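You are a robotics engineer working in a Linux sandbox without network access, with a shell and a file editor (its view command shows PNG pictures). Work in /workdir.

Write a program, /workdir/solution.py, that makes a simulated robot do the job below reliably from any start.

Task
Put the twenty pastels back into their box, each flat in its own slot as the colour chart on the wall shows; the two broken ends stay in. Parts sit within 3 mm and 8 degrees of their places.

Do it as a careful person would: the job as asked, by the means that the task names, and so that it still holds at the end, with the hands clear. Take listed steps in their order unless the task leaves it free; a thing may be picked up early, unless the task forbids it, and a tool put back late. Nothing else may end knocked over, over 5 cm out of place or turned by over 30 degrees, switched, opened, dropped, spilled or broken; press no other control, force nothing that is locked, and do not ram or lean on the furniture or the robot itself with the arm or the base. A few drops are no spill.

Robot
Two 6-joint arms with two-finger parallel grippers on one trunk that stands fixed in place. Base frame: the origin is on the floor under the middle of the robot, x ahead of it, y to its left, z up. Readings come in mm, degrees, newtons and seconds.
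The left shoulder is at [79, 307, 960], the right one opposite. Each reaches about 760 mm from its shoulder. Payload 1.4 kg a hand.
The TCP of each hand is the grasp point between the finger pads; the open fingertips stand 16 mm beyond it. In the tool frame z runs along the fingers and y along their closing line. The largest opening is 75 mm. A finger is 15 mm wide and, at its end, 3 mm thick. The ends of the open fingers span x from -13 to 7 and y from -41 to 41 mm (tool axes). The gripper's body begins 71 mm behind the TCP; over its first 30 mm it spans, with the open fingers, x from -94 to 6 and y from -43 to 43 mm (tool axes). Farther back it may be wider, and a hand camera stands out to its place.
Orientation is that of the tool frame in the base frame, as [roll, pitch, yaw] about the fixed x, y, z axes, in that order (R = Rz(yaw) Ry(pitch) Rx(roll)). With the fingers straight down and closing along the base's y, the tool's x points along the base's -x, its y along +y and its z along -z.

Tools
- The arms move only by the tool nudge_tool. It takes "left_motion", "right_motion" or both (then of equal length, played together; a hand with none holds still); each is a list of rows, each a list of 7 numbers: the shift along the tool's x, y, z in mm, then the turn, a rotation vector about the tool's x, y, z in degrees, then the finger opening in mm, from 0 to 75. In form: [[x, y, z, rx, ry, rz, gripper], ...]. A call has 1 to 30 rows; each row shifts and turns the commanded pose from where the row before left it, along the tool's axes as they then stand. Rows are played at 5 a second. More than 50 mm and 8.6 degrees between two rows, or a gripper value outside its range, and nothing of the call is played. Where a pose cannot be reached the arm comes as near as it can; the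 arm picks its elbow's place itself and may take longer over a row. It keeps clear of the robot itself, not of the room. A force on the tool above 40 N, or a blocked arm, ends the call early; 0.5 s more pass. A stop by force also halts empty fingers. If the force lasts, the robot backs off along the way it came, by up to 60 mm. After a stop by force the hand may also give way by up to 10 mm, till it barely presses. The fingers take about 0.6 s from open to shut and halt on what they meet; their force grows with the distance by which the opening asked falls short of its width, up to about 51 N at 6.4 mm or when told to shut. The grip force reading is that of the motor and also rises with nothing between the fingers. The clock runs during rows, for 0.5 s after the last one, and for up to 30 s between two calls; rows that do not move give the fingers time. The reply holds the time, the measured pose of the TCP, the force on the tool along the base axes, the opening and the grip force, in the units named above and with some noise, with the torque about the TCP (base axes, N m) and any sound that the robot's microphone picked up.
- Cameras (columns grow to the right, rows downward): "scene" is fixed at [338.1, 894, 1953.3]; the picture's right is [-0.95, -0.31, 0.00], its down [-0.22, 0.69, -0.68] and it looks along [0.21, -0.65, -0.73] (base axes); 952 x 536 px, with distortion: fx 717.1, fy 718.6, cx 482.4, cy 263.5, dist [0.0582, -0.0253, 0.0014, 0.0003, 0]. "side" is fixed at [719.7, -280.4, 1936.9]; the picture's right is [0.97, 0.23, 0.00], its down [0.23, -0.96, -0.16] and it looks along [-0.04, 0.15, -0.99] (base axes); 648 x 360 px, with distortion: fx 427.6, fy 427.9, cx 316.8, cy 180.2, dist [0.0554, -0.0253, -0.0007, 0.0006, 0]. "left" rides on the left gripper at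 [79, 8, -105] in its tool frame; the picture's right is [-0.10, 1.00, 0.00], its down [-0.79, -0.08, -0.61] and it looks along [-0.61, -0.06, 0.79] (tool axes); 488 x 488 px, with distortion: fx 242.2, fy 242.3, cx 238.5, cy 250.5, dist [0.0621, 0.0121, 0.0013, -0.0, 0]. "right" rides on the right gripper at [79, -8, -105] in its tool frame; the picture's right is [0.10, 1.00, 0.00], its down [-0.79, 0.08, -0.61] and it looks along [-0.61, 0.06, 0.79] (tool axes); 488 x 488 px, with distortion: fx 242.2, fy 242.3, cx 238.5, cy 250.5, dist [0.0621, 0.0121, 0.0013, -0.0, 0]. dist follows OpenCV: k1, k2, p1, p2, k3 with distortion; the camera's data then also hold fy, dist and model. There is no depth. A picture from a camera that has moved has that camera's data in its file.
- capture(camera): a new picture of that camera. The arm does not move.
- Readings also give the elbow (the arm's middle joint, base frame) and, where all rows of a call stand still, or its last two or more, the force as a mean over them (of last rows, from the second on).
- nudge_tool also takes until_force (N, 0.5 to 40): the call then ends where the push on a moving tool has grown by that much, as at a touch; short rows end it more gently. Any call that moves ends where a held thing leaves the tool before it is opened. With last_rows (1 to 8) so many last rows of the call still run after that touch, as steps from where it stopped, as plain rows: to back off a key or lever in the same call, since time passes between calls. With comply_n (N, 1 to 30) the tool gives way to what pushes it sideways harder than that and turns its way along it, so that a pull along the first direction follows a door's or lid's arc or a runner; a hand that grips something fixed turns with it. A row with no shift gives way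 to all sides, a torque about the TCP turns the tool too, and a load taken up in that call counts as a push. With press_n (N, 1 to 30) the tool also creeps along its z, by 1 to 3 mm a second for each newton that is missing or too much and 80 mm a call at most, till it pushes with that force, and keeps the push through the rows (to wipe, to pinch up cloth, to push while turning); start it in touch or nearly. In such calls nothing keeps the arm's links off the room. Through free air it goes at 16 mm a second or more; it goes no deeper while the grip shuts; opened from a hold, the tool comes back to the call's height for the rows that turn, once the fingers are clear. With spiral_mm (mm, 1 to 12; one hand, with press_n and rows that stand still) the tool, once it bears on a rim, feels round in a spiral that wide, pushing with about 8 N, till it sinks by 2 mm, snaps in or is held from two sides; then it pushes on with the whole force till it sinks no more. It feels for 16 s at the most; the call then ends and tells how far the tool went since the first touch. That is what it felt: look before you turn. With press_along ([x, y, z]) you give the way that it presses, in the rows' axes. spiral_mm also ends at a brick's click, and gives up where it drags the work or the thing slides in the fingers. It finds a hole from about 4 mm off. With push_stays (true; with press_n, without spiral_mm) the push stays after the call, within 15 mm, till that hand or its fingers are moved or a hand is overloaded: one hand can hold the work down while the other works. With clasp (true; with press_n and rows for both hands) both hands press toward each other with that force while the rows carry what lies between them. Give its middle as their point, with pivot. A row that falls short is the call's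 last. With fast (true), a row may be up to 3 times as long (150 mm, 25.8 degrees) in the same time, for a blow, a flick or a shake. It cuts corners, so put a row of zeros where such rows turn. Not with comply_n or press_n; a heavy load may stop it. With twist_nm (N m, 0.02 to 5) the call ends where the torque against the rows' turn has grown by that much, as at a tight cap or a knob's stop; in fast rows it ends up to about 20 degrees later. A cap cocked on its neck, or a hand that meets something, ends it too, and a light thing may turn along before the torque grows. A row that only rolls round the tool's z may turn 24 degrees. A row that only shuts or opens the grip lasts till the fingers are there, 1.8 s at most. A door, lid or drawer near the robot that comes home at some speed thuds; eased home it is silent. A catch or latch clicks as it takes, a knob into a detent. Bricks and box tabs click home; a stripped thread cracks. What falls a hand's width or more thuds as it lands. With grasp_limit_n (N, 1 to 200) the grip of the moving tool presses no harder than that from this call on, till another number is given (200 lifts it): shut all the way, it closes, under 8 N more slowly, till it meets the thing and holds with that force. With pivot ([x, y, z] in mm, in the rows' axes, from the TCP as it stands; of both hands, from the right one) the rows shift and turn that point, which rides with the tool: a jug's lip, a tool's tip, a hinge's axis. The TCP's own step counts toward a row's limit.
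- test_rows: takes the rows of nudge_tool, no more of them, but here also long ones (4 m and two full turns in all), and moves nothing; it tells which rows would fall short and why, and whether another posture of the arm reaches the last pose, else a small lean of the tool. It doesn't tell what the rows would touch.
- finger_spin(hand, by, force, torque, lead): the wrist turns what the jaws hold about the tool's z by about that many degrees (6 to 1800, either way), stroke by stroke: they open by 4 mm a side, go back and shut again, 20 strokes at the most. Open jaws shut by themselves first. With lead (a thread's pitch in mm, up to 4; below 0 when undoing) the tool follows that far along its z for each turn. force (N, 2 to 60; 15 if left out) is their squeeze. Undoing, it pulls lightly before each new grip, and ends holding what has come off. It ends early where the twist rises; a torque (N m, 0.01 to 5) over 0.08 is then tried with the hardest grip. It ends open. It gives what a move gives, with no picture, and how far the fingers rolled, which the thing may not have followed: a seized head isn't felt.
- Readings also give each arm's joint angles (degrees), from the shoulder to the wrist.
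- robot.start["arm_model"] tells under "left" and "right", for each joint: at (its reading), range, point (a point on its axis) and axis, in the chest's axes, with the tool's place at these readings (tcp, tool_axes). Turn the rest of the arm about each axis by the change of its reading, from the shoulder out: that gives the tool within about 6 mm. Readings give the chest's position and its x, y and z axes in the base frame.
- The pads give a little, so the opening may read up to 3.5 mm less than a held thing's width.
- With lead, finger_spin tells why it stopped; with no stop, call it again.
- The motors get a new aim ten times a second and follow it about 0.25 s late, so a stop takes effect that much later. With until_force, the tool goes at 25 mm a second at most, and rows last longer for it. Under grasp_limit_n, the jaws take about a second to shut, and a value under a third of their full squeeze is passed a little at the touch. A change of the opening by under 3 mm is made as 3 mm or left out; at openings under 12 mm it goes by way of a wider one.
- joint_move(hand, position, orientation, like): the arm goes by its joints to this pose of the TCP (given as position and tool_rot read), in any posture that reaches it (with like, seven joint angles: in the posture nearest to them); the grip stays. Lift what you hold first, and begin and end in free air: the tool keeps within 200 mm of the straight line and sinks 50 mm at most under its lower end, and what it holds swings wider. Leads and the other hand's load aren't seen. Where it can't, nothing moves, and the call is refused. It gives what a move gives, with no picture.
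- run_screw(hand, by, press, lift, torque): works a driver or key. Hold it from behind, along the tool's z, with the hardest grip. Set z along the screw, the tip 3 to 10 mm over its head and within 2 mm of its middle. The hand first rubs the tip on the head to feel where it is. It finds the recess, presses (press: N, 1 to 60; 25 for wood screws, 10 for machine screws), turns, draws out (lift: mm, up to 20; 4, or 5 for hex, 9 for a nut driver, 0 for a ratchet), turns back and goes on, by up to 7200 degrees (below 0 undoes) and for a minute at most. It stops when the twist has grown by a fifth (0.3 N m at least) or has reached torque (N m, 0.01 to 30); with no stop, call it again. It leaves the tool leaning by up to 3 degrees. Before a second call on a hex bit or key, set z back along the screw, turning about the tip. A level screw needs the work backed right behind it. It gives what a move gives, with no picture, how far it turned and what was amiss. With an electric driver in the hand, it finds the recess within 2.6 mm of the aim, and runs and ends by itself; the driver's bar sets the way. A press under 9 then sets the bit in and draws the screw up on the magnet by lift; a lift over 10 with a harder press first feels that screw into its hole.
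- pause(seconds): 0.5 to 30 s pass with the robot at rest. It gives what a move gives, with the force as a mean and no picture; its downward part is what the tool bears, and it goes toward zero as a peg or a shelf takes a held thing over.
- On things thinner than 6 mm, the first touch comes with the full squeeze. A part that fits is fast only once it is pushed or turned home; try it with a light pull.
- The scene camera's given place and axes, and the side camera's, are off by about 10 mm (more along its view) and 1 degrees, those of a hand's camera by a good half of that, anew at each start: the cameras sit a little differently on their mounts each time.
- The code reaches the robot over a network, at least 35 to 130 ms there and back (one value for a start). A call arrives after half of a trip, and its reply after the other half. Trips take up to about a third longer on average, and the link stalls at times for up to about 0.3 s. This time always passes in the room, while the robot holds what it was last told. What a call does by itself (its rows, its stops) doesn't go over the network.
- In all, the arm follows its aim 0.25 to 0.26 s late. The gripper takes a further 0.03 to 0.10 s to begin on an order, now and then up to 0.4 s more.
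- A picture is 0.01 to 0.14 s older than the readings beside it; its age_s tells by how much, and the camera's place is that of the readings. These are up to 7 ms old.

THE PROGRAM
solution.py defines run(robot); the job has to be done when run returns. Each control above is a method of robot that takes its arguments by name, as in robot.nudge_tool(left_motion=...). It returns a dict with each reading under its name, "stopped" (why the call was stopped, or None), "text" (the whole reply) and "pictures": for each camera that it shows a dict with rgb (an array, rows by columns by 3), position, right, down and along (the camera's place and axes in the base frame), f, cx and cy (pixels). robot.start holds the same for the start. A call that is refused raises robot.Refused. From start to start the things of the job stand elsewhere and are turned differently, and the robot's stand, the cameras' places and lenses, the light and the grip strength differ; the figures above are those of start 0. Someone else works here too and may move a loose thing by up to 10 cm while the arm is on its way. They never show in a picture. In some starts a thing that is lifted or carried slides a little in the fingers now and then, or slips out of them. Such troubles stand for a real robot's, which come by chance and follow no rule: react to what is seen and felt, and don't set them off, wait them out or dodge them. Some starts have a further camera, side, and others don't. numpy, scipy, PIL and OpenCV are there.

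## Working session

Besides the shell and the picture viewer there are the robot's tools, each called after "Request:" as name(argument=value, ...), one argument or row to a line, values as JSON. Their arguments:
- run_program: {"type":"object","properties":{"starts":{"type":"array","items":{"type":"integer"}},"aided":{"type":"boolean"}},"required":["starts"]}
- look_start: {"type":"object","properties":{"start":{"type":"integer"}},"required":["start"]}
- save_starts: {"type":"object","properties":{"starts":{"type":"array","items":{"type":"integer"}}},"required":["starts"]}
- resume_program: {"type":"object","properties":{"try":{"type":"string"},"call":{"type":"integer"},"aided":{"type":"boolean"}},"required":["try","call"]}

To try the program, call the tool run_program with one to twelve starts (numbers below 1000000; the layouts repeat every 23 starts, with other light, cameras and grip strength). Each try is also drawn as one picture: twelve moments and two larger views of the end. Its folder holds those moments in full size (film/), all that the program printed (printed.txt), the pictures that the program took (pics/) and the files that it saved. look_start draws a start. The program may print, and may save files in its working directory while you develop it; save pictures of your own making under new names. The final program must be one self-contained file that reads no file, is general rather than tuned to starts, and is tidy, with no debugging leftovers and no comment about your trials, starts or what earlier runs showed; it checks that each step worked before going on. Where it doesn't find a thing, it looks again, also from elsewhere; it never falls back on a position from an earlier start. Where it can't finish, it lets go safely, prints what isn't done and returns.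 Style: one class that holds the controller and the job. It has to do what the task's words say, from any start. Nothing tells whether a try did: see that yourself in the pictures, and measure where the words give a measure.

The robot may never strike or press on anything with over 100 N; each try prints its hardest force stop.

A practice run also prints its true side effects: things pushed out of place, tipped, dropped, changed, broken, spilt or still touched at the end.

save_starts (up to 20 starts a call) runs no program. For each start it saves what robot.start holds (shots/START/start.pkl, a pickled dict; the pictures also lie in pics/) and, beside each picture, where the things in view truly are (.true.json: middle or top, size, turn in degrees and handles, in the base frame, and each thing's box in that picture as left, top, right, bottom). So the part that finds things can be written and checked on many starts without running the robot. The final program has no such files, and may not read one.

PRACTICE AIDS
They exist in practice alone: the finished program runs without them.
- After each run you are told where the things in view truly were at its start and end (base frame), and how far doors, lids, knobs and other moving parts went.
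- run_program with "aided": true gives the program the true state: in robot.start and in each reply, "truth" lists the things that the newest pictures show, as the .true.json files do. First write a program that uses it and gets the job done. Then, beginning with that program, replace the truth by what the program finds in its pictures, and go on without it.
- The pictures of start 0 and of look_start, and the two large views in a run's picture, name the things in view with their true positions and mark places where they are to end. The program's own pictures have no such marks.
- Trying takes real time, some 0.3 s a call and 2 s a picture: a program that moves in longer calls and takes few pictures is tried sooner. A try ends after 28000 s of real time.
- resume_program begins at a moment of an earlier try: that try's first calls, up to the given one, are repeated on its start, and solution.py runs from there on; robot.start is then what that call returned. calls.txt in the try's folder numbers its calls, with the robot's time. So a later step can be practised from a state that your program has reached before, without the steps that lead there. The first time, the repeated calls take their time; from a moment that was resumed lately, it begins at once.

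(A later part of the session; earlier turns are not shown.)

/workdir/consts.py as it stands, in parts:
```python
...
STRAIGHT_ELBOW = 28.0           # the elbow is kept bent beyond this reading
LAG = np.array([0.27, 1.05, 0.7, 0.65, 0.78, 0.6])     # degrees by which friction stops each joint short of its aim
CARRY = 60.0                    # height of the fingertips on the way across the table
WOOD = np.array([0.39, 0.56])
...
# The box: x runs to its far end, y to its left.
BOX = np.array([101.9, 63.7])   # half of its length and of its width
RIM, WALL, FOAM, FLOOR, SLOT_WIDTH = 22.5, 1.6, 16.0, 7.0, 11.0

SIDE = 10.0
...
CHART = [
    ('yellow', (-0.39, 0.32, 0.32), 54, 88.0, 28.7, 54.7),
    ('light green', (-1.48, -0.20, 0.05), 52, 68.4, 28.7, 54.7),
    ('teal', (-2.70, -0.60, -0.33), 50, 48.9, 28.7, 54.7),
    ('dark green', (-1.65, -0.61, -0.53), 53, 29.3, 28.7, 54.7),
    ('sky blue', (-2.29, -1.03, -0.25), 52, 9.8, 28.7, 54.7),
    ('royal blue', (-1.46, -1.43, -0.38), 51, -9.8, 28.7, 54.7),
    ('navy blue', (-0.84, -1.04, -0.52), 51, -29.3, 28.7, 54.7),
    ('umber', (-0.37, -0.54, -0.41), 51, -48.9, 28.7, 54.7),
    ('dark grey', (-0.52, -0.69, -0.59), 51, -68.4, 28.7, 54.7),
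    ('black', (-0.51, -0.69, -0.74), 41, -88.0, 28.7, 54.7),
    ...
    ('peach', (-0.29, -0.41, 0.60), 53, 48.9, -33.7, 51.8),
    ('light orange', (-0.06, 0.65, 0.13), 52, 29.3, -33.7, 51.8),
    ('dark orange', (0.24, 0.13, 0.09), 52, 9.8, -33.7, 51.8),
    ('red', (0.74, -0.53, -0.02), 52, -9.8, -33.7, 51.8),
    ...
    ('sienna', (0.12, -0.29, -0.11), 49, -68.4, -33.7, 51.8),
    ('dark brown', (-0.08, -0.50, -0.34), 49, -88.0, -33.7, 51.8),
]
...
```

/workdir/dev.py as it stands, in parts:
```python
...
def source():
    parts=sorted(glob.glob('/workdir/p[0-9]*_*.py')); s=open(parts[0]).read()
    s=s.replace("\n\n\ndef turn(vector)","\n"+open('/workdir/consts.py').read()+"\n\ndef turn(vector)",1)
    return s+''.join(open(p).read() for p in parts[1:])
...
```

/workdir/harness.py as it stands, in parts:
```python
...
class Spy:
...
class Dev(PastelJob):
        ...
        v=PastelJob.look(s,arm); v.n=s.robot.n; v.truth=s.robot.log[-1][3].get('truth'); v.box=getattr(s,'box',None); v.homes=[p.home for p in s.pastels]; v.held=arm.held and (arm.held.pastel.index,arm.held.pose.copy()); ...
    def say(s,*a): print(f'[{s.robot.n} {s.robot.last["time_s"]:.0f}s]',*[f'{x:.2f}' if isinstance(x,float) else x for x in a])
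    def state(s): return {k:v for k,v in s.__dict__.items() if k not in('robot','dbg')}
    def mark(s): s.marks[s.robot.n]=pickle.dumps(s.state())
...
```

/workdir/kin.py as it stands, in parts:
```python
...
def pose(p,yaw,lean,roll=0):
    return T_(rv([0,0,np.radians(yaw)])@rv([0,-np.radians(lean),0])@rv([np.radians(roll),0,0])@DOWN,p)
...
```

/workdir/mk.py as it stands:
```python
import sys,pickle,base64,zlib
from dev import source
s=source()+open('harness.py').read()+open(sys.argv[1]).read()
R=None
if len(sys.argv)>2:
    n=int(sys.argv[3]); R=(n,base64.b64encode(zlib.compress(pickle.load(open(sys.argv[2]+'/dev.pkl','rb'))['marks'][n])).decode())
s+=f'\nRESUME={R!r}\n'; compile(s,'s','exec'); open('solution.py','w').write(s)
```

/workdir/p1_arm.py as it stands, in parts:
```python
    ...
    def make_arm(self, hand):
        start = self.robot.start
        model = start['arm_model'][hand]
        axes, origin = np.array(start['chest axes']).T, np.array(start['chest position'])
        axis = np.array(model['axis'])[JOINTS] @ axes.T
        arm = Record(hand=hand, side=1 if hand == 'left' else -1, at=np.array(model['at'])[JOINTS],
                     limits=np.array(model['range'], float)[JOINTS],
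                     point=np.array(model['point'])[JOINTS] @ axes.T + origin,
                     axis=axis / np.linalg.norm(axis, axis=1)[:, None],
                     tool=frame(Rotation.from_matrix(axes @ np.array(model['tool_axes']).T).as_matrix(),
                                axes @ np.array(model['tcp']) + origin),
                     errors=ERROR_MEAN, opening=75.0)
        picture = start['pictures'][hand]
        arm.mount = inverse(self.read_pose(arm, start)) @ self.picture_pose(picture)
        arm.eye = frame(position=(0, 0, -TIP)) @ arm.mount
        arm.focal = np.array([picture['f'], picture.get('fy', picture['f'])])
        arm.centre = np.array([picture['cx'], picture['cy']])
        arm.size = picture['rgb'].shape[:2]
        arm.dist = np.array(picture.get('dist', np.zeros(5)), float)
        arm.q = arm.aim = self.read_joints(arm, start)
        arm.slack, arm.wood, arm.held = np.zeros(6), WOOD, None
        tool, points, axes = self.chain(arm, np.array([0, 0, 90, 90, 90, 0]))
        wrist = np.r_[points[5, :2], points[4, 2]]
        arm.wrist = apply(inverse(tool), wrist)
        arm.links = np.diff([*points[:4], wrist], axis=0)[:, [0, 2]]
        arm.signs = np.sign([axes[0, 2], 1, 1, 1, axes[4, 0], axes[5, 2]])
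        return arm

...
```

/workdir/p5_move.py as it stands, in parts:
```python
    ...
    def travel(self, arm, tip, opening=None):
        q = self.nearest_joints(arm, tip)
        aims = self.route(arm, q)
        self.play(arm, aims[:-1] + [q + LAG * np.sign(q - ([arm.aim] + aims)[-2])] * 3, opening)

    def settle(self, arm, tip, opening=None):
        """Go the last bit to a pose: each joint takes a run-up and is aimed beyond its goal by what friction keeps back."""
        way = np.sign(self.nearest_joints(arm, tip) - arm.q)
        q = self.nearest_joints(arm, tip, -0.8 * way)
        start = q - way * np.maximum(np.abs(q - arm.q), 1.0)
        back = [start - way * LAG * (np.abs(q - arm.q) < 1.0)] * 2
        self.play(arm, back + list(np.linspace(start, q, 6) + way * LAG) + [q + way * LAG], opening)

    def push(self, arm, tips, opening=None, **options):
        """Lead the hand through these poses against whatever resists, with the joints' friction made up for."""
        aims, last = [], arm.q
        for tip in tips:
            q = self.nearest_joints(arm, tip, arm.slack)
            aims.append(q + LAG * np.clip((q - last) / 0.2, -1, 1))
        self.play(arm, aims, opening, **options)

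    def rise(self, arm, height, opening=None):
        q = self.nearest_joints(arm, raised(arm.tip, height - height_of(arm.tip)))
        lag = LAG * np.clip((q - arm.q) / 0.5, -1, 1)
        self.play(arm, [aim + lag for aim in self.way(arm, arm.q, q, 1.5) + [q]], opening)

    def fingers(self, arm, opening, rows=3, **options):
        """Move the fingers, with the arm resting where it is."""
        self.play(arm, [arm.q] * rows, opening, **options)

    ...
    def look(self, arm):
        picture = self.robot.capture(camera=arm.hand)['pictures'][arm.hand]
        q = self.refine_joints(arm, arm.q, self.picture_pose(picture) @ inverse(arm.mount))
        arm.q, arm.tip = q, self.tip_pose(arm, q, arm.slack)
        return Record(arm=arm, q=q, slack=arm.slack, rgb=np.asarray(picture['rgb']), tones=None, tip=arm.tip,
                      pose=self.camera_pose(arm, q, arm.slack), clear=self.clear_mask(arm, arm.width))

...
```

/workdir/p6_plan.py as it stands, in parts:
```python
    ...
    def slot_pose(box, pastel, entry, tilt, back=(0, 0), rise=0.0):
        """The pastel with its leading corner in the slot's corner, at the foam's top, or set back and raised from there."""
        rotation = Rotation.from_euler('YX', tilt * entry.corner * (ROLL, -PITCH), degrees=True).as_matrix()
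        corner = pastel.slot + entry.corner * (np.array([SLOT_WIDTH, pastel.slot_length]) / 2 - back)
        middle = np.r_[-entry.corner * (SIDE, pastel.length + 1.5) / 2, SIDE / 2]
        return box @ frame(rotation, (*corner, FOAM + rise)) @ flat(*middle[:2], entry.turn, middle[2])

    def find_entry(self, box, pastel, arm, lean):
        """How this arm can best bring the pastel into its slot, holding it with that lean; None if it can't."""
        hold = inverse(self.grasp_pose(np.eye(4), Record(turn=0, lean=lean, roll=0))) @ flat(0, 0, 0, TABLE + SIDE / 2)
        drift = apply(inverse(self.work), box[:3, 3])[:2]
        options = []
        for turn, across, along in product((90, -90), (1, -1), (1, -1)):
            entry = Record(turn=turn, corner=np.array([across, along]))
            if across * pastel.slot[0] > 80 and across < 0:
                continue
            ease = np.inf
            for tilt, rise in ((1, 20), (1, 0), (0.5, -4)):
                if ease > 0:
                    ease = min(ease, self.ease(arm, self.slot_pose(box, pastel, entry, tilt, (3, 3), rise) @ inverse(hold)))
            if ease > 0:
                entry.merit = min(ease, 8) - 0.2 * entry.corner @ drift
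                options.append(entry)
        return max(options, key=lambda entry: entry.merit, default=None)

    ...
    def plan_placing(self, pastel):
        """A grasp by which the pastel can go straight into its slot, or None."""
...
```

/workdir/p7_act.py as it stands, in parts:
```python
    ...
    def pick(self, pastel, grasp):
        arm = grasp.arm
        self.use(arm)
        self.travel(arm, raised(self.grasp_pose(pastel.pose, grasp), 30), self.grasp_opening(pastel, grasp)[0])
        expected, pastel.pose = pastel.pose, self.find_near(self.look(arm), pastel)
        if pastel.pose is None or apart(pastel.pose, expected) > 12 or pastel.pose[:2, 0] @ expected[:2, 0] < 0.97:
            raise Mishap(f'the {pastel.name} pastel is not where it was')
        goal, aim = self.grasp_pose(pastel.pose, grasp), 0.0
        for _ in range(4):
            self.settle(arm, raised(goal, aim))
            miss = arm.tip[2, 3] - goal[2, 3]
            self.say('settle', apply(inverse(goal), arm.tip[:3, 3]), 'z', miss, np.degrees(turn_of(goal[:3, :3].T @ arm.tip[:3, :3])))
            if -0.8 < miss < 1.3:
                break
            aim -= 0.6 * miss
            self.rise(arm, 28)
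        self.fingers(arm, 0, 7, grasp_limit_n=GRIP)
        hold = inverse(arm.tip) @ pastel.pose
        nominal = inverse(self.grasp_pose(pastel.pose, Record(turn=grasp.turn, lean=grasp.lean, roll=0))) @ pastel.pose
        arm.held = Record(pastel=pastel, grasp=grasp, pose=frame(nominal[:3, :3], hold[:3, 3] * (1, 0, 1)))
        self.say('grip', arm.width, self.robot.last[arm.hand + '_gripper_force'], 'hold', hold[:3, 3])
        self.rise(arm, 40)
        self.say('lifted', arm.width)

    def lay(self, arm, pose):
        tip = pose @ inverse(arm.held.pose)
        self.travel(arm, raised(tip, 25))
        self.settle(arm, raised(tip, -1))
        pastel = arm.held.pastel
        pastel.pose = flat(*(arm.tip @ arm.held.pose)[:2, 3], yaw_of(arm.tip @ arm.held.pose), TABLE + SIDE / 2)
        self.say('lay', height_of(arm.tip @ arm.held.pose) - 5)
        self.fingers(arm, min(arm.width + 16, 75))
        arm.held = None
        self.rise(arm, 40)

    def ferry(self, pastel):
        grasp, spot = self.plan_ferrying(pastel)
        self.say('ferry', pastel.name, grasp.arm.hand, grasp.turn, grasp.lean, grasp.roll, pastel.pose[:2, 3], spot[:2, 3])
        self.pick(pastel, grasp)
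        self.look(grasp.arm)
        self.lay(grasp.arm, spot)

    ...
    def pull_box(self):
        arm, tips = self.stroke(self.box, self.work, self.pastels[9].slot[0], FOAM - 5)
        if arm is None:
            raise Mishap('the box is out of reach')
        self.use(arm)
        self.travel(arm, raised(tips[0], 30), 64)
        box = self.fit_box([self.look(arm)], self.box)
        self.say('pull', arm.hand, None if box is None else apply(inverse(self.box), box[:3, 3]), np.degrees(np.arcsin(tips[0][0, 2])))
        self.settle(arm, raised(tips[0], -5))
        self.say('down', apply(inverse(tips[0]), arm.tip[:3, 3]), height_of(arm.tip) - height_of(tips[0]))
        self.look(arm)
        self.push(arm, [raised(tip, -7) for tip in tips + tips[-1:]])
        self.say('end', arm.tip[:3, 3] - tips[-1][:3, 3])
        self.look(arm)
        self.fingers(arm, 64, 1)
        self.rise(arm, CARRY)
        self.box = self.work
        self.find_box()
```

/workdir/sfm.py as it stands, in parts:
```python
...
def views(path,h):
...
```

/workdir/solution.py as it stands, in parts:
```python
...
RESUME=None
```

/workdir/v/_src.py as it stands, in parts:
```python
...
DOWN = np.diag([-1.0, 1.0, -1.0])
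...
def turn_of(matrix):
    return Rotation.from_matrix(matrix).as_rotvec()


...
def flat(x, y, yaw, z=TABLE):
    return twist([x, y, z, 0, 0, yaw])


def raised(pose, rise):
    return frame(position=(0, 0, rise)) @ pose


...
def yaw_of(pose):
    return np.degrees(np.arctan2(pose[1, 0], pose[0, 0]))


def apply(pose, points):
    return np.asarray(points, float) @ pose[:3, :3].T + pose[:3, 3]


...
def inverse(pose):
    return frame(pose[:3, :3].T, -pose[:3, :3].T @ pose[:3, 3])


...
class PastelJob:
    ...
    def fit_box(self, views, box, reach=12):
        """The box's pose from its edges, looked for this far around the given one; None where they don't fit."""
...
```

```bash
cd /workdir && python3 - <<'EOF'
import re
s=open('consts.py').read()
G={'yellow':(87.6,30.4,55.6),'light green':(68.2,29.9,55.0),'teal':(48.9,29.9,53.8),'dark green':(30.3,28.9,56.5),'sky blue':(10.5,29.0,55.4),'royal blue':(-9.2,28.6,54.8),'navy blue':(-29.1,28.5,55.3),'umber':(-48.5,29.0,54.5),'dark grey':(-67.7,28.1,54.8),'black':(-87.1,27.5,54.6),
'white':(87.1,-21.2,34.8),'ochre':(68.1,-23.0,37.0),'peach':(48.5,-32.2,54.9),'light orange':(29.2,-33.1,53.9),'dark orange':(9.3,-33.1,54.0),'red':(-10.5,-32.8,54.6),'magenta':(-30.0,-33.7,52.6),'violet':(-49.1,-33.9,52.3),'sienna':(-69.1,-33.9,52.1),'dark brown':(-88.8,-33.8,52.4)}
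for n,g in G.items(): s,c=re.subn(r"(\('%s', \([^)]*\), \d+), [^)]*\)"%n,r"\g<1>, %.1f, %.1f, %.1f)"%g,s); assert c==1
s=s.replace("[101.9, 63.7]","[101.7, 63.6]").replace("7.0, 11.0","7.0, 10.9").replace("[0.27, 1.05, 0.7, 0.65, 0.78, 0.6]","[0.38, 1.2, 0.95, 0.95, 0.68, 0.62]")
open('consts.py','w').write(s)
s=open('p1_arm.py').read().replace("arm.slack, arm.wood, arm.held = np.zeros(6), WOOD, None","arm.slack, arm.lag, arm.wood, arm.held = np.zeros(6), LAG, WOOD, None"); open('p1_arm.py','w').write(s)
s=open('p5_move.py').read().replace("LAG","arm.lag")
s=s.replace("def settle(self, arm, tip, opening=None):","def settle(self, arm, tip, free=True):").replace("[q + way * arm.lag], opening)\n","[q + way * arm.lag])\n        if free:\n            arm.lag = arm.lag + 0.3 * np.clip((q - arm.q) * way, -0.7, 0.7)\n")
open('p5_move.py','w').write(s)
s=open('p6_plan.py').read()
s=s.replace('''        corner = pastel.slot + entry.corner * (np.array([SLOT_WIDTH, pastel.slot_length]) / 2 - back)
        middle = np.r_[-entry.corner * (SIDE, pastel.length + 1.5) / 2, SIDE / 2]
''','''        length = min(pastel.slot_length - 1.5, pastel.length + 5)
        loose = pastel.slot_length - length > 4
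        corner = pastel.slot + entry.corner * ((SLOT_WIDTH / 2 - back[0], length / 2 + (0 if loose else 0.75 - back[1])))
        middle = np.r_[-entry.corner * (SIDE, length) / 2, SIDE / 2]
''')
s=s.replace('''for turn, across, along in product((90, -90), (1, -1), (1, -1)):
            entry = Record(turn=turn, corner=np.array([across, along]))
            if across * pastel.slot[0] > 80 and across < 0:''','''for yaw, across in product((90, -90), (1, -1)):
            entry = Record(turn=yaw, corner=np.array([across, np.sign(pastel.slot[1])]))
            if across * pastel.slot[0] > 80:''').replace("drift = apply(inverse(self.work), box[:3, 3])[:2]","drift = apply(inverse(self.work), box[:3, 3])[0]").replace("0.2 * entry.corner @ drift","0.2 * across * drift")
open('p6_plan.py','w').write(s)
s=open('p7_act.py').read()
a=s.index("        for _ in range(4):\n            self.settle(arm, raised(goal, aim))"); b=s.index("        self.fingers(arm, 0, 7")
s=s[:a]+'''        for attempt in range(5):
            if attempt:
                self.rise(arm, 28)
            self.settle(arm, raised(goal, aim))
            miss = arm.tip[2, 3] - goal[2, 3]
            self.say('settle', apply(inverse(goal), arm.tip[:3, 3]), 'z', miss, arm.lag)
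            if abs(miss) < 1 + 0.2 * attempt:
                break
            aim -= 0.2 * miss
'''+s[b:]
s=s.replace("self.settle(arm, raised(tip, -1))","self.settle(arm, raised(tip, -1), False)").replace("self.settle(arm, raised(tips[0], -5))","self.settle(arm, raised(tips[0], -5), False)")
open('p7_act.py','w').write(s)
EOF
cat > x3.py <<'EOF'
def refresh(j):
    for p,c in zip(j.pastels,CHART): p.slot=np.array(c[3:5]); p.slot_length=c[5]; p.length=c[2]
    for a in j.arms: a.lag=getattr(a,'lag',LAG)
def ins(j,p,BACK=3,OVER=5,DOWN=5):
    g=j.plan_placing(p)
    if g is None: j.ferry(p); g=j.plan_placing(p)
    arm=g.arm; j.pick(p,g); j.look(arm); j.mark()
    entry=j.find_entry(j.box,p,arm,g.lean); hold=arm.held.pose@flat(0,0,g.turn,0)
    tip=lambda tilt,back,rise: j.slot_pose(j.box,p,entry,tilt,back,rise)@inverse(hold)
    def rep(s,tilt):
        P=inverse(j.box)@arm.tip@hold; R=inverse(j.box)@j.slot_pose(j.box,p,entry,tilt,(0,0),0)
        j.say(s,'back',(R[:2,3]-P[:2,3])*entry.corner,'rise',P[2,3]-R[2,3],'rot',np.degrees(turn_of(P[:3,:3]@R[:3,:3].T)),'F',j.robot.last[arm.hand+'_wrist_force'])
    j.say('INSERT',p.name,arm.hand,g.lean,entry.turn,entry.corner)
    j.travel(arm,tip(1,(BACK+3,BACK+3),20)); b=j.fit_box([j.look(arm)],j.box); j.say('box',apply(inverse(j.box),b[:3,3])[:2],yaw_of(b)-yaw_of(j.box)); j.box=b
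    j.settle(arm,tip(1,(BACK,BACK),-3),False); rep('land',1); j.look(arm)
    j.push(arm,[tip(1,np.ones(2)*(BACK-(BACK+OVER)*f),-3-DOWN*f) for f in (.2,.4,.6,.8,1,1)]); rep('slide',1); j.look(arm)
    j.push(arm,[tip(1-f,(-OVER+2*f,-OVER+2*f),-3-DOWN) for f in (.2,.4,.6,.8,1,1)]); rep('level',0); j.look(arm)
    j.fingers(arm,14); rep('open',0); arm.held=None; j.rise(arm,55); p.home=True; j.look(arm)
    j.say('truth',[(t['centre'],t['yaw'],t['tilt']) for t in j.views[-1].truth if t['name']==p.name+' pastel'])
def experiment(j):
    refresh(j)
    for k in (19,9,8,18,7,17): ins(j,j.pastels[k])
    j.mark()
EOF
python3 mk.py x3.py runs/009_start109 144
```

```text
(no output)
```

Request:
resume_program(
  try="009_start109",
  call=144,
  aided=true,
)

```text
start 109: the program crashed; ended at 294 s after 0 calls; force stops 0; side effects: pastel box was pushed out of place; picture: runs/010_start109/film.png
truly, at the start (base frame, mm): black pastel middle [475.0, 64.0, 765.0], turned 114.0 degrees; dark grey pastel middle [384.0, 128.0, 765.0], turned 55.0 degrees; umber pastel middle [397.0, 53.0, 765.0], turned 69.0 degrees; navy blue pastel middle [490.0, -64.0, 765.0], turned 89.0 degrees; royal blue pastel middle [449.0, -76.0, 765.0], turned -103.0 degrees; sky blue pastel middle [494.0, 336.0, 765.0], turned 166.0 degrees; dark green pastel middle [357.0, 273.0, 765.0], turned -112.0 degrees; teal pastel middle [451.0, -164.0, 765.0], turned -54.0 degrees; light green pastel middle [350.0, -259.0, 765.0], turned -31.0 degrees; yellow pastel middle [408.0, 340.0, 765.0], turned 120.0 degrees; dark brown pastel middle [434.0, 127.0, 765.0], turned -87.0 degrees; sienna pastel middle [477.0, -282.0, 765.0], turned -97.0 degrees; violet pastel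 middle [298.0, 13.0, 765.0], turned -29.0 degrees; magenta pastel middle [299.0, 227.0, 765.0], turned -39.0 degrees; red pastel middle [385.0, -179.0, 765.0], turned 155.0 degrees; dark orange pastel middle [322.0, 358.0, 765.0], turned -158.0 degrees
truly, at the end (base frame, mm): black pastel middle [449.0, 388.0, 765.0], turned 178.0 degrees; dark grey pastel middle [466.0, 260.0, 765.0], turned 0.0 degrees; umber pastel middle [447.0, 212.0, 765.0], turned -1.0 degrees; navy blue pastel middle [490.0, -64.0, 765.0], turned 89.0 degrees; royal blue pastel middle [449.0, -76.0, 765.0], turned -103.0 degrees; sky blue pastel middle [494.0, 336.0, 765.0], turned 166.0 degrees; dark green pastel middle [357.0, 273.0, 765.0], turned -112.0 degrees; teal pastel middle [451.0, -164.0, 765.0], turned -54.0 degrees; light green pastel middle [350.0, -259.0, 765.0], turned -31.0 degrees; yellow pastel middle [408.0, 340.0, 765.0], turned 120.0 degrees; dark brown pastel middle [430.0, 150.0, 765.0], turned -33.0 degrees; sienna pastel middle [477.0, -282.0, 765.0], turned -97.0 degrees; violet pastel middle [365.0, 133.0, 765.0], turned -1.0 degrees; magenta pastel middle [299.0, 227.0, 765.0], turned -39.0 degrees; red pastel middle [385.0, -179.0, 765.0], turned 155.0 degrees; dark orange pastel middle [322.0, 358.0, 765.0], turned -158.0 degrees
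Traceback (most recent call last):
  File "solution.py", line 1067, in run
    j=Dev(Spy(robot))
  File "solution.py", line 149, in __init__
    self.arms = [self.make_arm(hand) for hand in HANDS]
                 ~~~~~~~~~~~~~^^^^^^
  File "solution.py", line 168, in make_arm
    picture = start['pictures'][hand]
              ~~~~~~~~~~~~~~~~~^^^^^^
KeyError: 'right'
```

```bash
cd /workdir && python3 - <<'EOF'
s=open('harness.py').read()
s=s.replace("    j=Dev(Spy(robot))\n","    if RESUME: j=Dev.__new__(Dev); j.robot=Spy(robot)\n    else: j=Dev(Spy(robot))\n").replace('s.robot.last["time_s"]','s.robot.last.get("time_s",0)')
open('harness.py','w').write(s)
EOF
python3 mk.py x3.py runs/009_start109 144
```

```text
(no output)
```

Request:
resume_program(
  try="009_start109",
  call=144,
  aided=true,
)

```text
start 109: the program ran to its end; ended at 449 s after 101 calls; force stops 1, the hardest at 40 N; side effects: pastel box was pushed out of place; picture: runs/011_start109/film.png
truly, at the start (base frame, mm): black pastel middle [475.0, 64.0, 765.0], turned 114.0 degrees; dark grey pastel middle [384.0, 128.0, 765.0], turned 55.0 degrees; umber pastel middle [397.0, 53.0, 765.0], turned 69.0 degrees; navy blue pastel middle [490.0, -64.0, 765.0], turned 89.0 degrees; royal blue pastel middle [449.0, -76.0, 765.0], turned -103.0 degrees; sky blue pastel middle [494.0, 336.0, 765.0], turned 166.0 degrees; dark green pastel middle [357.0, 273.0, 765.0], turned -112.0 degrees; teal pastel middle [451.0, -164.0, 765.0], turned -54.0 degrees; light green pastel middle [350.0, -259.0, 765.0], turned -31.0 degrees; yellow pastel middle [408.0, 340.0, 765.0], turned 120.0 degrees; dark brown pastel middle [434.0, 127.0, 765.0], turned -87.0 degrees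; sienna pastel middle [477.0, -282.0, 765.0], turned -97.0 degrees; violet pastel middle [298.0, 13.0, 765.0], turned -29.0 degrees; magenta pastel middle [299.0, 227.0, 765.0], turned -39.0 degrees; red pastel middle [385.0, -179.0, 765.0], turned 155.0 degrees; dark orange pastel middle [322.0, 358.0, 765.0], turned -158.0 degrees
truly, at the end (base frame, mm): black pastel middle [377.0, 44.0, 779.0], turned 100.0 degrees; dark grey pastel middle [394.0, 46.0, 777.0], turned -86.0 degrees; umber pastel middle [420.0, 50.0, 780.0], turned -84.0 degrees; navy blue pastel middle [490.0, -64.0, 765.0], turned 89.0 degrees; royal blue pastel middle [449.0, -76.0, 765.0], turned -103.0 degrees; sky blue pastel middle [494.0, 336.0, 765.0], turned 166.0 degrees; dark green pastel middle [357.0, 273.0, 765.0], turned -112.0 degrees; teal pastel middle [451.0, -164.0, 765.0], turned -54.0 degrees; light green pastel middle [350.0, -259.0, 765.0], turned -31.0 degrees; yellow pastel middle [408.0, 340.0, 765.0], turned 120.0 degrees; dark brown pastel middle [388.0, -17.0, 784.0], turned -81.0 degrees; sienna pastel middle [393.0, 0.0, 794.0], turned -90.0 degrees; violet pastel middle [365.0, 134.0, 765.0], turned -1.0 degrees; magenta pastel middle [299.0, 227.0, 765.0], turned -39.0 degrees; red pastel middle [385.0, -179.0, 765.0], turned 155.0 degrees; dark orange pastel middle [322.0, 358.0, 765.0], turned -158.0 degrees
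[8.90 7.79] rise -4.53 rot [0.22 -3.97 2.06] F [-0.5, 1.3, -1.2]
[203 379s] truth [([385.0, 49.0, 777.0], -86.0, 13)]
[207 392s] settle [0.36 1.52 0.51] z -0.51 [0.39 1.26 0.79 0.86 0.63 0.62]
[208 394s] grip 9.00 31.30 hold [-1.59 -0.83 -0.53]
[209 395s] lifted 9.00
[210 395s] INSERT sienna right 0 90 [-1.00 -1.00]
[212 399s] box [8.30 1.31] -0.07
[213 402s] land back [2.43 7.33] rise 9.56 rot [0.64 -0.87 0.36] F [-1.6, 1.7, 7.2]
[215 404s] slide back [4.57 7.63] rise 6.71 rot [1.96 -2.52 0.54] F [1.1, 5.7, 8.7]
[217 406s] level back [4.81 7.01] rise 10.05 rot [2.30 -2.37 0.04] F [-5.2, -4.2, 5.9]
[219 407s] open back [2.73 6.03] rise 4.37 rot [1.70 -1.82 0.28] F [2.9, 3.4, 0.3]
[221 408s] truth [([388.0, 1.0, 794.0], -87.0, 4)]
[225 419s] settle [-5.62 -3.74 -0.67] z 0.67 [0.86 2.88 2.21 0.95 1.04 2.30]
[226 421s] grip 9.00 31.50 hold [2.33 6.46 -0.85]
[227 423s] lifted 9.00
[228 423s] INSERT umber left 0 -90 [-1.00 1.00]
[230 428s] box [4.81 -3.88] 0.32
[231 430s] land back [-0.97 2.09] rise -4.30 rot [1.91 -0.36 0.40] F [-2.8, -1.8, 9.4]
[233 432s] slide back [-2.33 -1.93] rise -0.93 rot [-0.30 -2.26 0.43] F [4.2, -5.2, -1.8]
[235 434s] level back [10.84 7.08] rise -1.46 rot [-0.92 -3.18 0.69] F [-6.4, 4.7, 3.2]
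[237 435s] open back [9.28 8.14] rise -5.50 rot [-0.23 -3.51 1.92] F [-2.4, 3.7, -0.3]
[239 437s] truth [([420.0, 50.0, 780.0], -84.0, 0)]
[242 445s] settle [-1.64 -9.28 -4.53] z 4.53 [1.07 3.02 2.06 0.95 0.90 2.51]
Traceback (most recent call last):
  File "solution.py", line 1072, in run
    experiment(j)
    ~~~~~~~~~~^^^
  File "solution.py", line 1096, in experiment
    for k in (19,9,8,18,7,17): ins(j,j.pastels[k])
                               ~~~^^^^^^^^^^^^^^^^
  File "solution.py", line 1081, in ins
    arm=g.arm; j.pick(p,g); j.look(arm); j.mark()
               ~~~~~~^^^^^
  File "solution.py", line 953, in pick
    self.settle(arm, raised(goal, aim))
    ~~~~~~~~~~~^^^^^^^^^^^^^^^^^^^^^^^^
  File "solution.py", line 710, in settle
    self.play(arm, back + list(np.linspace(start, q, 6) + way * arm.lag) + [q + way * arm.lag])
    ~~~~~~~~~^^^^^^^^^^^^^^^^^^^^^^^^^^^^^^^^^^^^^^^^^^^^^^^^^^^^^^^^^^^^^^^^^^^^^^^^^^^^^^^^^^
  File "solution.py", line 677, in play
    raise Mishap(f'the {arm.hand} arm was stopped: {reply["stopped"]}')
<run_path>.Mishap: the left arm was stopped: stopped in row 9 (left hand): the force on the tool passed its limit at 40 N (the readings are from after the stop); the commanded pose is now the measured one
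```

```bash
cd /workdir && ls && wc -l p*.py consts.py
```

```text
consts.py
dev.py
e1.py
e2.py
e3.py
exp_base.py
free.pkl
harness.py
kin.py
mk.py
p0_head.py
p1_arm.py
p2_calib.py
p3_pastel.py
p4_box.py
p5_move.py
p6_plan.py
p7_act.py
past.pkl
pics
runs
sfm.py
sfm17.pkl
shots
solution.py
start0
summ.py
t1.py
t10.py
t11.py
t12.py
t13.py
t14.py
t15.py
t16.py
t17.py
t18.py
t19.py
t2.py
t20.py
t21.py
t22.py
t23.py
t24.py
t25.py
t26.py
t27.py
t28.py
t29.py
t3.py
t30.py
t31.py
t32.py
t33.py
t34.py
t35.py
t36.py
t37.py
t38.py
t39.py
t4.py
t40.py
t41.py
t42.py
t5.py
t6.py
t7.py
t8.py
t9.py
v
x1.py
x2.py
x3.py
   92 p0_head.py
  107 p1_arm.py
  163 p2_calib.py
  129 p3_pastel.py
   94 p4_box.py
  125 p5_move.py
  157 p6_plan.py
  115 p7_act.py
   61 consts.py
 1043 total
```

```bash
cd /workdir && cat p0_head.py consts.py p1_arm.py
```

```text
"""Put twenty pastels back into their box, each into the slot that the colour chart gives it."""
from itertools import product
from types import SimpleNamespace as Record

import cv2
import numpy as np
from scipy.ndimage import distance_transform_edt, gaussian_filter1d, map_coordinates, maximum_filter1d
from scipy.optimize import linear_sum_assignment
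from scipy.spatial.transform import Rotation

HANDS = ('left', 'right')
JOINTS = [0, 1, 3, 4, 5, 6]     # the readings that belong to real joints
TABLE = 760.0                   # the calibration makes this the height of the table top
DOWN = np.diag([-1.0, 1.0, -1.0])


def turn(vector):
    return cv2.Rodrigues(np.asarray(vector, float))[0]


def turn_of(matrix):
    return Rotation.from_matrix(matrix).as_rotvec()


def frame(rotation=np.eye(3), position=(0, 0, 0)):
    result = np.eye(4)
    result[:3, :3], result[:3, 3] = rotation, position
    return result


def twist(values):
    """Frame from a shift in mm and a rotation vector in degrees."""
    return frame(turn(np.radians(values[3:])), values[:3])


def flat(x, y, yaw, z=TABLE):
    return twist([x, y, z, 0, 0, yaw])


def raised(pose, rise):
    return frame(position=(0, 0, rise)) @ pose


def height_of(pose):
    return pose[2, 3] - TABLE


def yaw_of(pose):
    return np.degrees(np.arctan2(pose[1, 0], pose[0, 0]))


def apply(pose, points):
    return np.asarray(points, float) @ pose[:3, :3].T + pose[:3, 3]


def apart(a, b):
    return np.hypot(*(a[:2, 3] - b[:2, 3]))


def inverse(pose):
    return frame(pose[:3, :3].T, -pose[:3, :3].T @ pose[:3, 3])


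def tool_pose(position, yaw, lean=0.0, roll=0.0):
    """Fingers down; at yaw 0 the camera is on the robot's side and a lean points the fingers away from it."""
    return frame(Rotation.from_euler('ZYX', [yaw, -lean, roll], degrees=True).as_matrix() @ DOWN, position)


def fit(residuals, x, scale, rounds, steps=1e-3):
    """Gauss-Newton; residuals(x) gives the data's misfit, weighted against outliers, and the priors' misfit."""
    x = np.array(x, float)
    for width in np.broadcast_to(scale, rounds):
        data, prior = residuals(x)
        now = np.r_[data, prior]
        slope = np.array([(np.concatenate(residuals(x + step)) - now) / steps for step in steps * np.eye(len(x))])
        weight = np.r_[1 / (1 + (data / width) ** 2), np.ones(len(prior))]
        x -= np.linalg.solve((slope * weight) @ slope.T, (slope * weight) @ now)
    return x


class Mishap(Exception):
    """A step didn't work out."""


class PastelJob:
    def __init__(self, robot):
        self.robot = robot
        self.arms = [self.make_arm(hand) for hand in HANDS]
        self.pastels = [Record(index=k, name=name, colour=np.array(colour), length=length, slot=np.array([x, y]),
                               slot_length=slot_length, pose=None, home=False)
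                        for k, (name, colour, length, x, y, slot_length) in enumerate(CHART)]

GAMMA = 2.2

# The hand. Its frame here is that of the TCP moved to the ends of the fingers.
TIP = 16.0
TIP_SPAN = 78.0                 # between the middles of the open fingertips
TIP_CORNER = (6.3, 0, -2.7)     # the place between the fingertips' corners that the hand's camera sees
FINGER = np.array([[(7, 0, 0), (-6, 0, 0), (7, 3, 0), (-6, 3, 0), (9, 0, -30), (8, 7, -30), (-27, 0, -30), (-27, 7, -30)],
                   [(9, 0, -30), (8, 7, -30), (-27, 0, -30), (-27, 7, -30), (11, 0, -85), (6, 27, -66), (6, 27, -85),
                    (-55, 0, -66)]], float)

# The arm's errors: its foot's pose, joint offsets, sag, backlash and the camera's pose on the hand.
ERROR_SPREAD = np.r_[8, 8, 6, 1, 1, 1.5, 2, 2, 3, 3, 3, 0.5, 0.5, 0.4, [0.06] * 6, [0.4] * 3, [0.6] * 3]
ERROR_MEAN = np.r_[0, 0, 0, 0, -0.5, 0, [0] * 5, 0.5, 0, 0.5, 0.2, 0.06, 0, 0.05, 0.07, 0.07, [0] * 6]
VIEW_SPREAD = np.array([1.2, 1.2, 0.3, 0.25, 0.25, 0.6])

STRAIGHT_ELBOW = 28.0           # the elbow is kept bent beyond this reading
LAG = np.array([0.38, 1.2, 0.95, 0.95, 0.68, 0.62])     # degrees by which friction stops each joint short of its aim
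CARRY = 60.0                    # height of the fingertips on the way across the table
WOOD = np.array([0.39, 0.56])

# Poses for looking over the table, for the right arm: bearing, distance, height, yaw from the bearing, lean, roll.
SURVEY = [(-16, 400, 124, 100, -10, 0), (-16, 490, 124, 100, 0, 0), (32, 490, 124, 100, -10, 0),
          (32, 400, 124, 100, -10, 0), (24, 450, 124, 50, 0, 0), (22, 568, 106, 0, 30, 0),
          (32, 450, 124, -100, -10, 0), (28, 460, 44, -70, 0, 12), (0, 400, 124, -100, -10, 0),
          (8, 400, 124, -50, -10, 0), (-8, 400, 124, -50, -10, 0), (14, 440, 44, 10, 0, 0)]
REST = (-30, 300, 175, 0, 0, 0)

# The box: x runs to its far end, y to its left.
BOX = np.array([101.7, 63.6])   # half of its length and of its width
RIM, WALL, FOAM, FLOOR, SLOT_WIDTH = 22.5, 1.6, 16.0, 7.0, 10.9

SIDE = 10.0
HUE_SCALE = np.diag([1 / 0.11, 1 / 0.2])
# The chart, column by column from the back: name, tones against the wood, length, and the slot's x, y and length.
CHART = [
    ('yellow', (-0.39, 0.32, 0.32), 54, 87.6, 30.4, 55.6),
    ('light green', (-1.48, -0.20, 0.05), 52, 68.2, 29.9, 55.0),
    ('teal', (-2.70, -0.60, -0.33), 50, 48.9, 29.9, 53.8),
    ('dark green', (-1.65, -0.61, -0.53), 53, 30.3, 28.9, 56.5),
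    ('sky blue', (-2.29, -1.03, -0.25), 52, 10.5, 29.0, 55.4),
    ('royal blue', (-1.46, -1.43, -0.38), 51, -9.2, 28.6, 54.8),
    ('navy blue', (-0.84, -1.04, -0.52), 51, -29.1, 28.5, 55.3),
    ('umber', (-0.37, -0.54, -0.41), 51, -48.5, 29.0, 54.5),
    ('dark grey', (-0.52, -0.69, -0.59), 51, -67.7, 28.1, 54.8),
    ('black', (-0.51, -0.69, -0.74), 41, -87.1, 27.5, 54.6),
    ('white', (-0.49, -0.60, 0.70), 34, 87.1, -21.2, 34.8),
    ('ochre', (-0.28, -0.14, 0.40), 34, 68.1, -23.0, 37.0),
    ('peach', (-0.29, -0.41, 0.60), 53, 48.5, -32.2, 54.9),
    ('light orange', (-0.06, 0.65, 0.13), 52, 29.2, -33.1, 53.9),
    ('dark orange', (0.24, 0.13, 0.09), 52, 9.3, -33.1, 54.0),
    ('red', (0.74, -0.53, -0.02), 52, -10.5, -32.8, 54.6),
    ('magenta', (0.49, -1.32, 0.19), 51, -30.0, -33.7, 52.6),
    ('violet', (-0.21, -1.45, -0.01), 51, -49.1, -33.9, 52.3),
    ('sienna', (0.12, -0.29, -0.11), 49, -69.1, -33.9, 52.1),
    ('dark brown', (-0.08, -0.50, -0.34), 49, -88.8, -33.8, 52.4),
]

BITE = 4.5                      # how far a held pastel stands out below the fingertips
GRIP = 20.0
ROLL, PITCH = 12.0, 4.0         # a pastel goes into its slot with one corner ahead
LEANS = (0, 8, -8, 15, -15, 22, 28)
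    # ------------------------------------------------------------------ kinematics

    def make_arm(self, hand):
        start = self.robot.start
        model = start['arm_model'][hand]
        axes, origin = np.array(start['chest axes']).T, np.array(start['chest position'])
        axis = np.array(model['axis'])[JOINTS] @ axes.T
        arm = Record(hand=hand, side=1 if hand == 'left' else -1, at=np.array(model['at'])[JOINTS],
                     limits=np.array(model['range'], float)[JOINTS],
                     point=np.array(model['point'])[JOINTS] @ axes.T + origin,
                     axis=axis / np.linalg.norm(axis, axis=1)[:, None],
                     tool=frame(Rotation.from_matrix(axes @ np.array(model['tool_axes']).T).as_matrix(),
                                axes @ np.array(model['tcp']) + origin),
                     errors=ERROR_MEAN, opening=75.0)
        picture = start['pictures'][hand]
        arm.mount = inverse(self.read_pose(arm, start)) @ self.picture_pose(picture)
        arm.eye = frame(position=(0, 0, -TIP)) @ arm.mount
        arm.focal = np.array([picture['f'], picture.get('fy', picture['f'])])
        arm.centre = np.array([picture['cx'], picture['cy']])
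        arm.size = picture['rgb'].shape[:2]
        arm.dist = np.array(picture.get('dist', np.zeros(5)), float)
        arm.q = arm.aim = self.read_joints(arm, start)
        arm.slack, arm.lag, arm.wood, arm.held = np.zeros(6), LAG, WOOD, None
        tool, points, axes = self.chain(arm, np.array([0, 0, 90, 90, 90, 0]))
        wrist = np.r_[points[5, :2], points[4, 2]]
        arm.wrist = apply(inverse(tool), wrist)
        arm.links = np.diff([*points[:4], wrist], axis=0)[:, [0, 2]]
        arm.signs = np.sign([axes[0, 2], 1, 1, 1, axes[4, 0], axes[5, 2]])
        return arm

    @staticmethod
    def read_pose(arm, reply):
        return frame(Rotation.from_euler('xyz', reply[arm.hand + '_tool_rot'], degrees=True).as_matrix(),
                     reply[arm.hand + '_position'])

    @staticmethod
    def picture_pose(picture):
        axes = np.array([picture[name] for name in ('right', 'down', 'along')]).T
        return frame(Rotation.from_matrix(axes).as_matrix(), picture['position'])

    def read_joints(self, arm, reply):
        return self.refine_joints(arm, np.array(reply[arm.hand + '_joint angles'])[JOINTS], self.read_pose(arm, reply))

    def refine_joints(self, arm, coarse, pose):
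        """Joint angles made to agree with a pose reading, which has finer steps."""
        end, points, axes = self.chain(arm, coarse)
        slope = self.jacobian(end, points, axes)
        return coarse + np.linalg.solve(slope.T @ slope + 0.05 * np.eye(6), slope.T @ self.gap(end, pose))

    @staticmethod
    def chain(arm, q):
        """The tool's pose as the motors read it, with a point on each joint's axis and that axis."""
        rotation, shift, points, axes = np.eye(3), np.zeros(3), [], []
        for point, axis, angle in zip(arm.point, arm.axis, np.radians(q - arm.at)):
            points.append(rotation @ point + shift)
            axes.append(rotation @ axis)
            rotation = rotation @ turn(axis * angle)
            shift = points[-1] - rotation @ point
        return frame(rotation, shift) @ arm.tool, np.array(points), np.array(axes)

    @staticmethod
    def jacobian(end, points, axes):
        return np.radians(np.vstack([np.cross(axes, end[:3, 3] - points).T, 200 * axes.T]))

    @staticmethod
    def gap(pose, goal):
        return np.r_[goal[:3, 3] - pose[:3, 3], 200 * turn_of(goal[:3, :3] @ pose[:3, :3].T)]

    def tip_pose(self, arm, q, slack=np.zeros(6), errors=None):
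        """Where the point between the fingertips truly is: the readings corrected for offsets, sag and backlash."""
        base, offsets, sag, backlash, _ = np.split(arm.errors if errors is None else errors, [6, 11, 14, 20])
        shoulder, elbow, wrist = np.sin(np.radians(np.cumsum(q[1:4])))
        load = np.array([0.55 * shoulder + 0.35 * elbow + 0.1 * wrist, 0.75 * elbow + 0.25 * wrist, wrist])
        true = q + np.r_[0, offsets] + np.r_[0, sag * load, 0, 0] + backlash * slack
        foot = frame(position=arm.point[0])
        return foot @ twist(base) @ inverse(foot) @ self.chain(arm, true)[0] @ frame(position=(0, 0, TIP))

    def camera_pose(self, arm, q, slack=np.zeros(6), errors=None):
        errors = arm.errors if errors is None else errors
        return self.tip_pose(arm, q, slack, errors) @ twist(errors[20:]) @ arm.eye

    @staticmethod
    def ideal_joints(arm, tool):
        """Joint angles for a pose of the TCP, elbow up, or those that stretch the arm toward it."""
        x, y, z = apply(tool, arm.wrist) - arm.point[0]
        bearing = np.arctan2(y, x)
        pitch, roll, spin = Rotation.from_matrix(turn((0, 0, -bearing)) @ tool[:3, :3] @ DOWN).as_euler('YXZ')
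        shoulder, upper, fore, hand = arm.links
        reach = np.array([np.hypot(x, y), z]) - shoulder - hand[1] * np.array([np.sin(pitch), np.cos(pitch)])
        a, b, c = np.linalg.norm([upper, fore, reach], axis=1)
        bend = np.arccos(np.clip((c * c - a * a - b * b) / (2 * a * b), -1, 1))
        first = np.arctan2(*reach) - np.arctan2(b * np.sin(bend), a + b * np.cos(bend))
        second = bend - np.arctan2(*fore)
        return np.degrees([bearing, first, second, pitch - first - second, roll, spin]) * arm.signs + (0, 0, 90, 90, 90, 0)

    def nearest_joints(self, arm, tip, slack=np.zeros(6)):
        tool = tip @ frame(position=(0, 0, -TIP))
        for _ in range(3):
            q = self.ideal_joints(arm, tool)
            tool = self.chain(arm, q)[0] @ inverse(self.tip_pose(arm, q, slack)) @ tip
        return self.ideal_joints(arm, tool)

    def ease(self, arm, tip):
        """How many degrees the joints have to spare at this pose of the fingertips; below zero it is out of reach."""
        q = self.nearest_joints(arm, tip)
        return min(*(q - arm.limits[:, 0] - 3), *(arm.limits[:, 1] - 3 - q), (q[2] - STRAIGHT_ELBOW) / 2)
```

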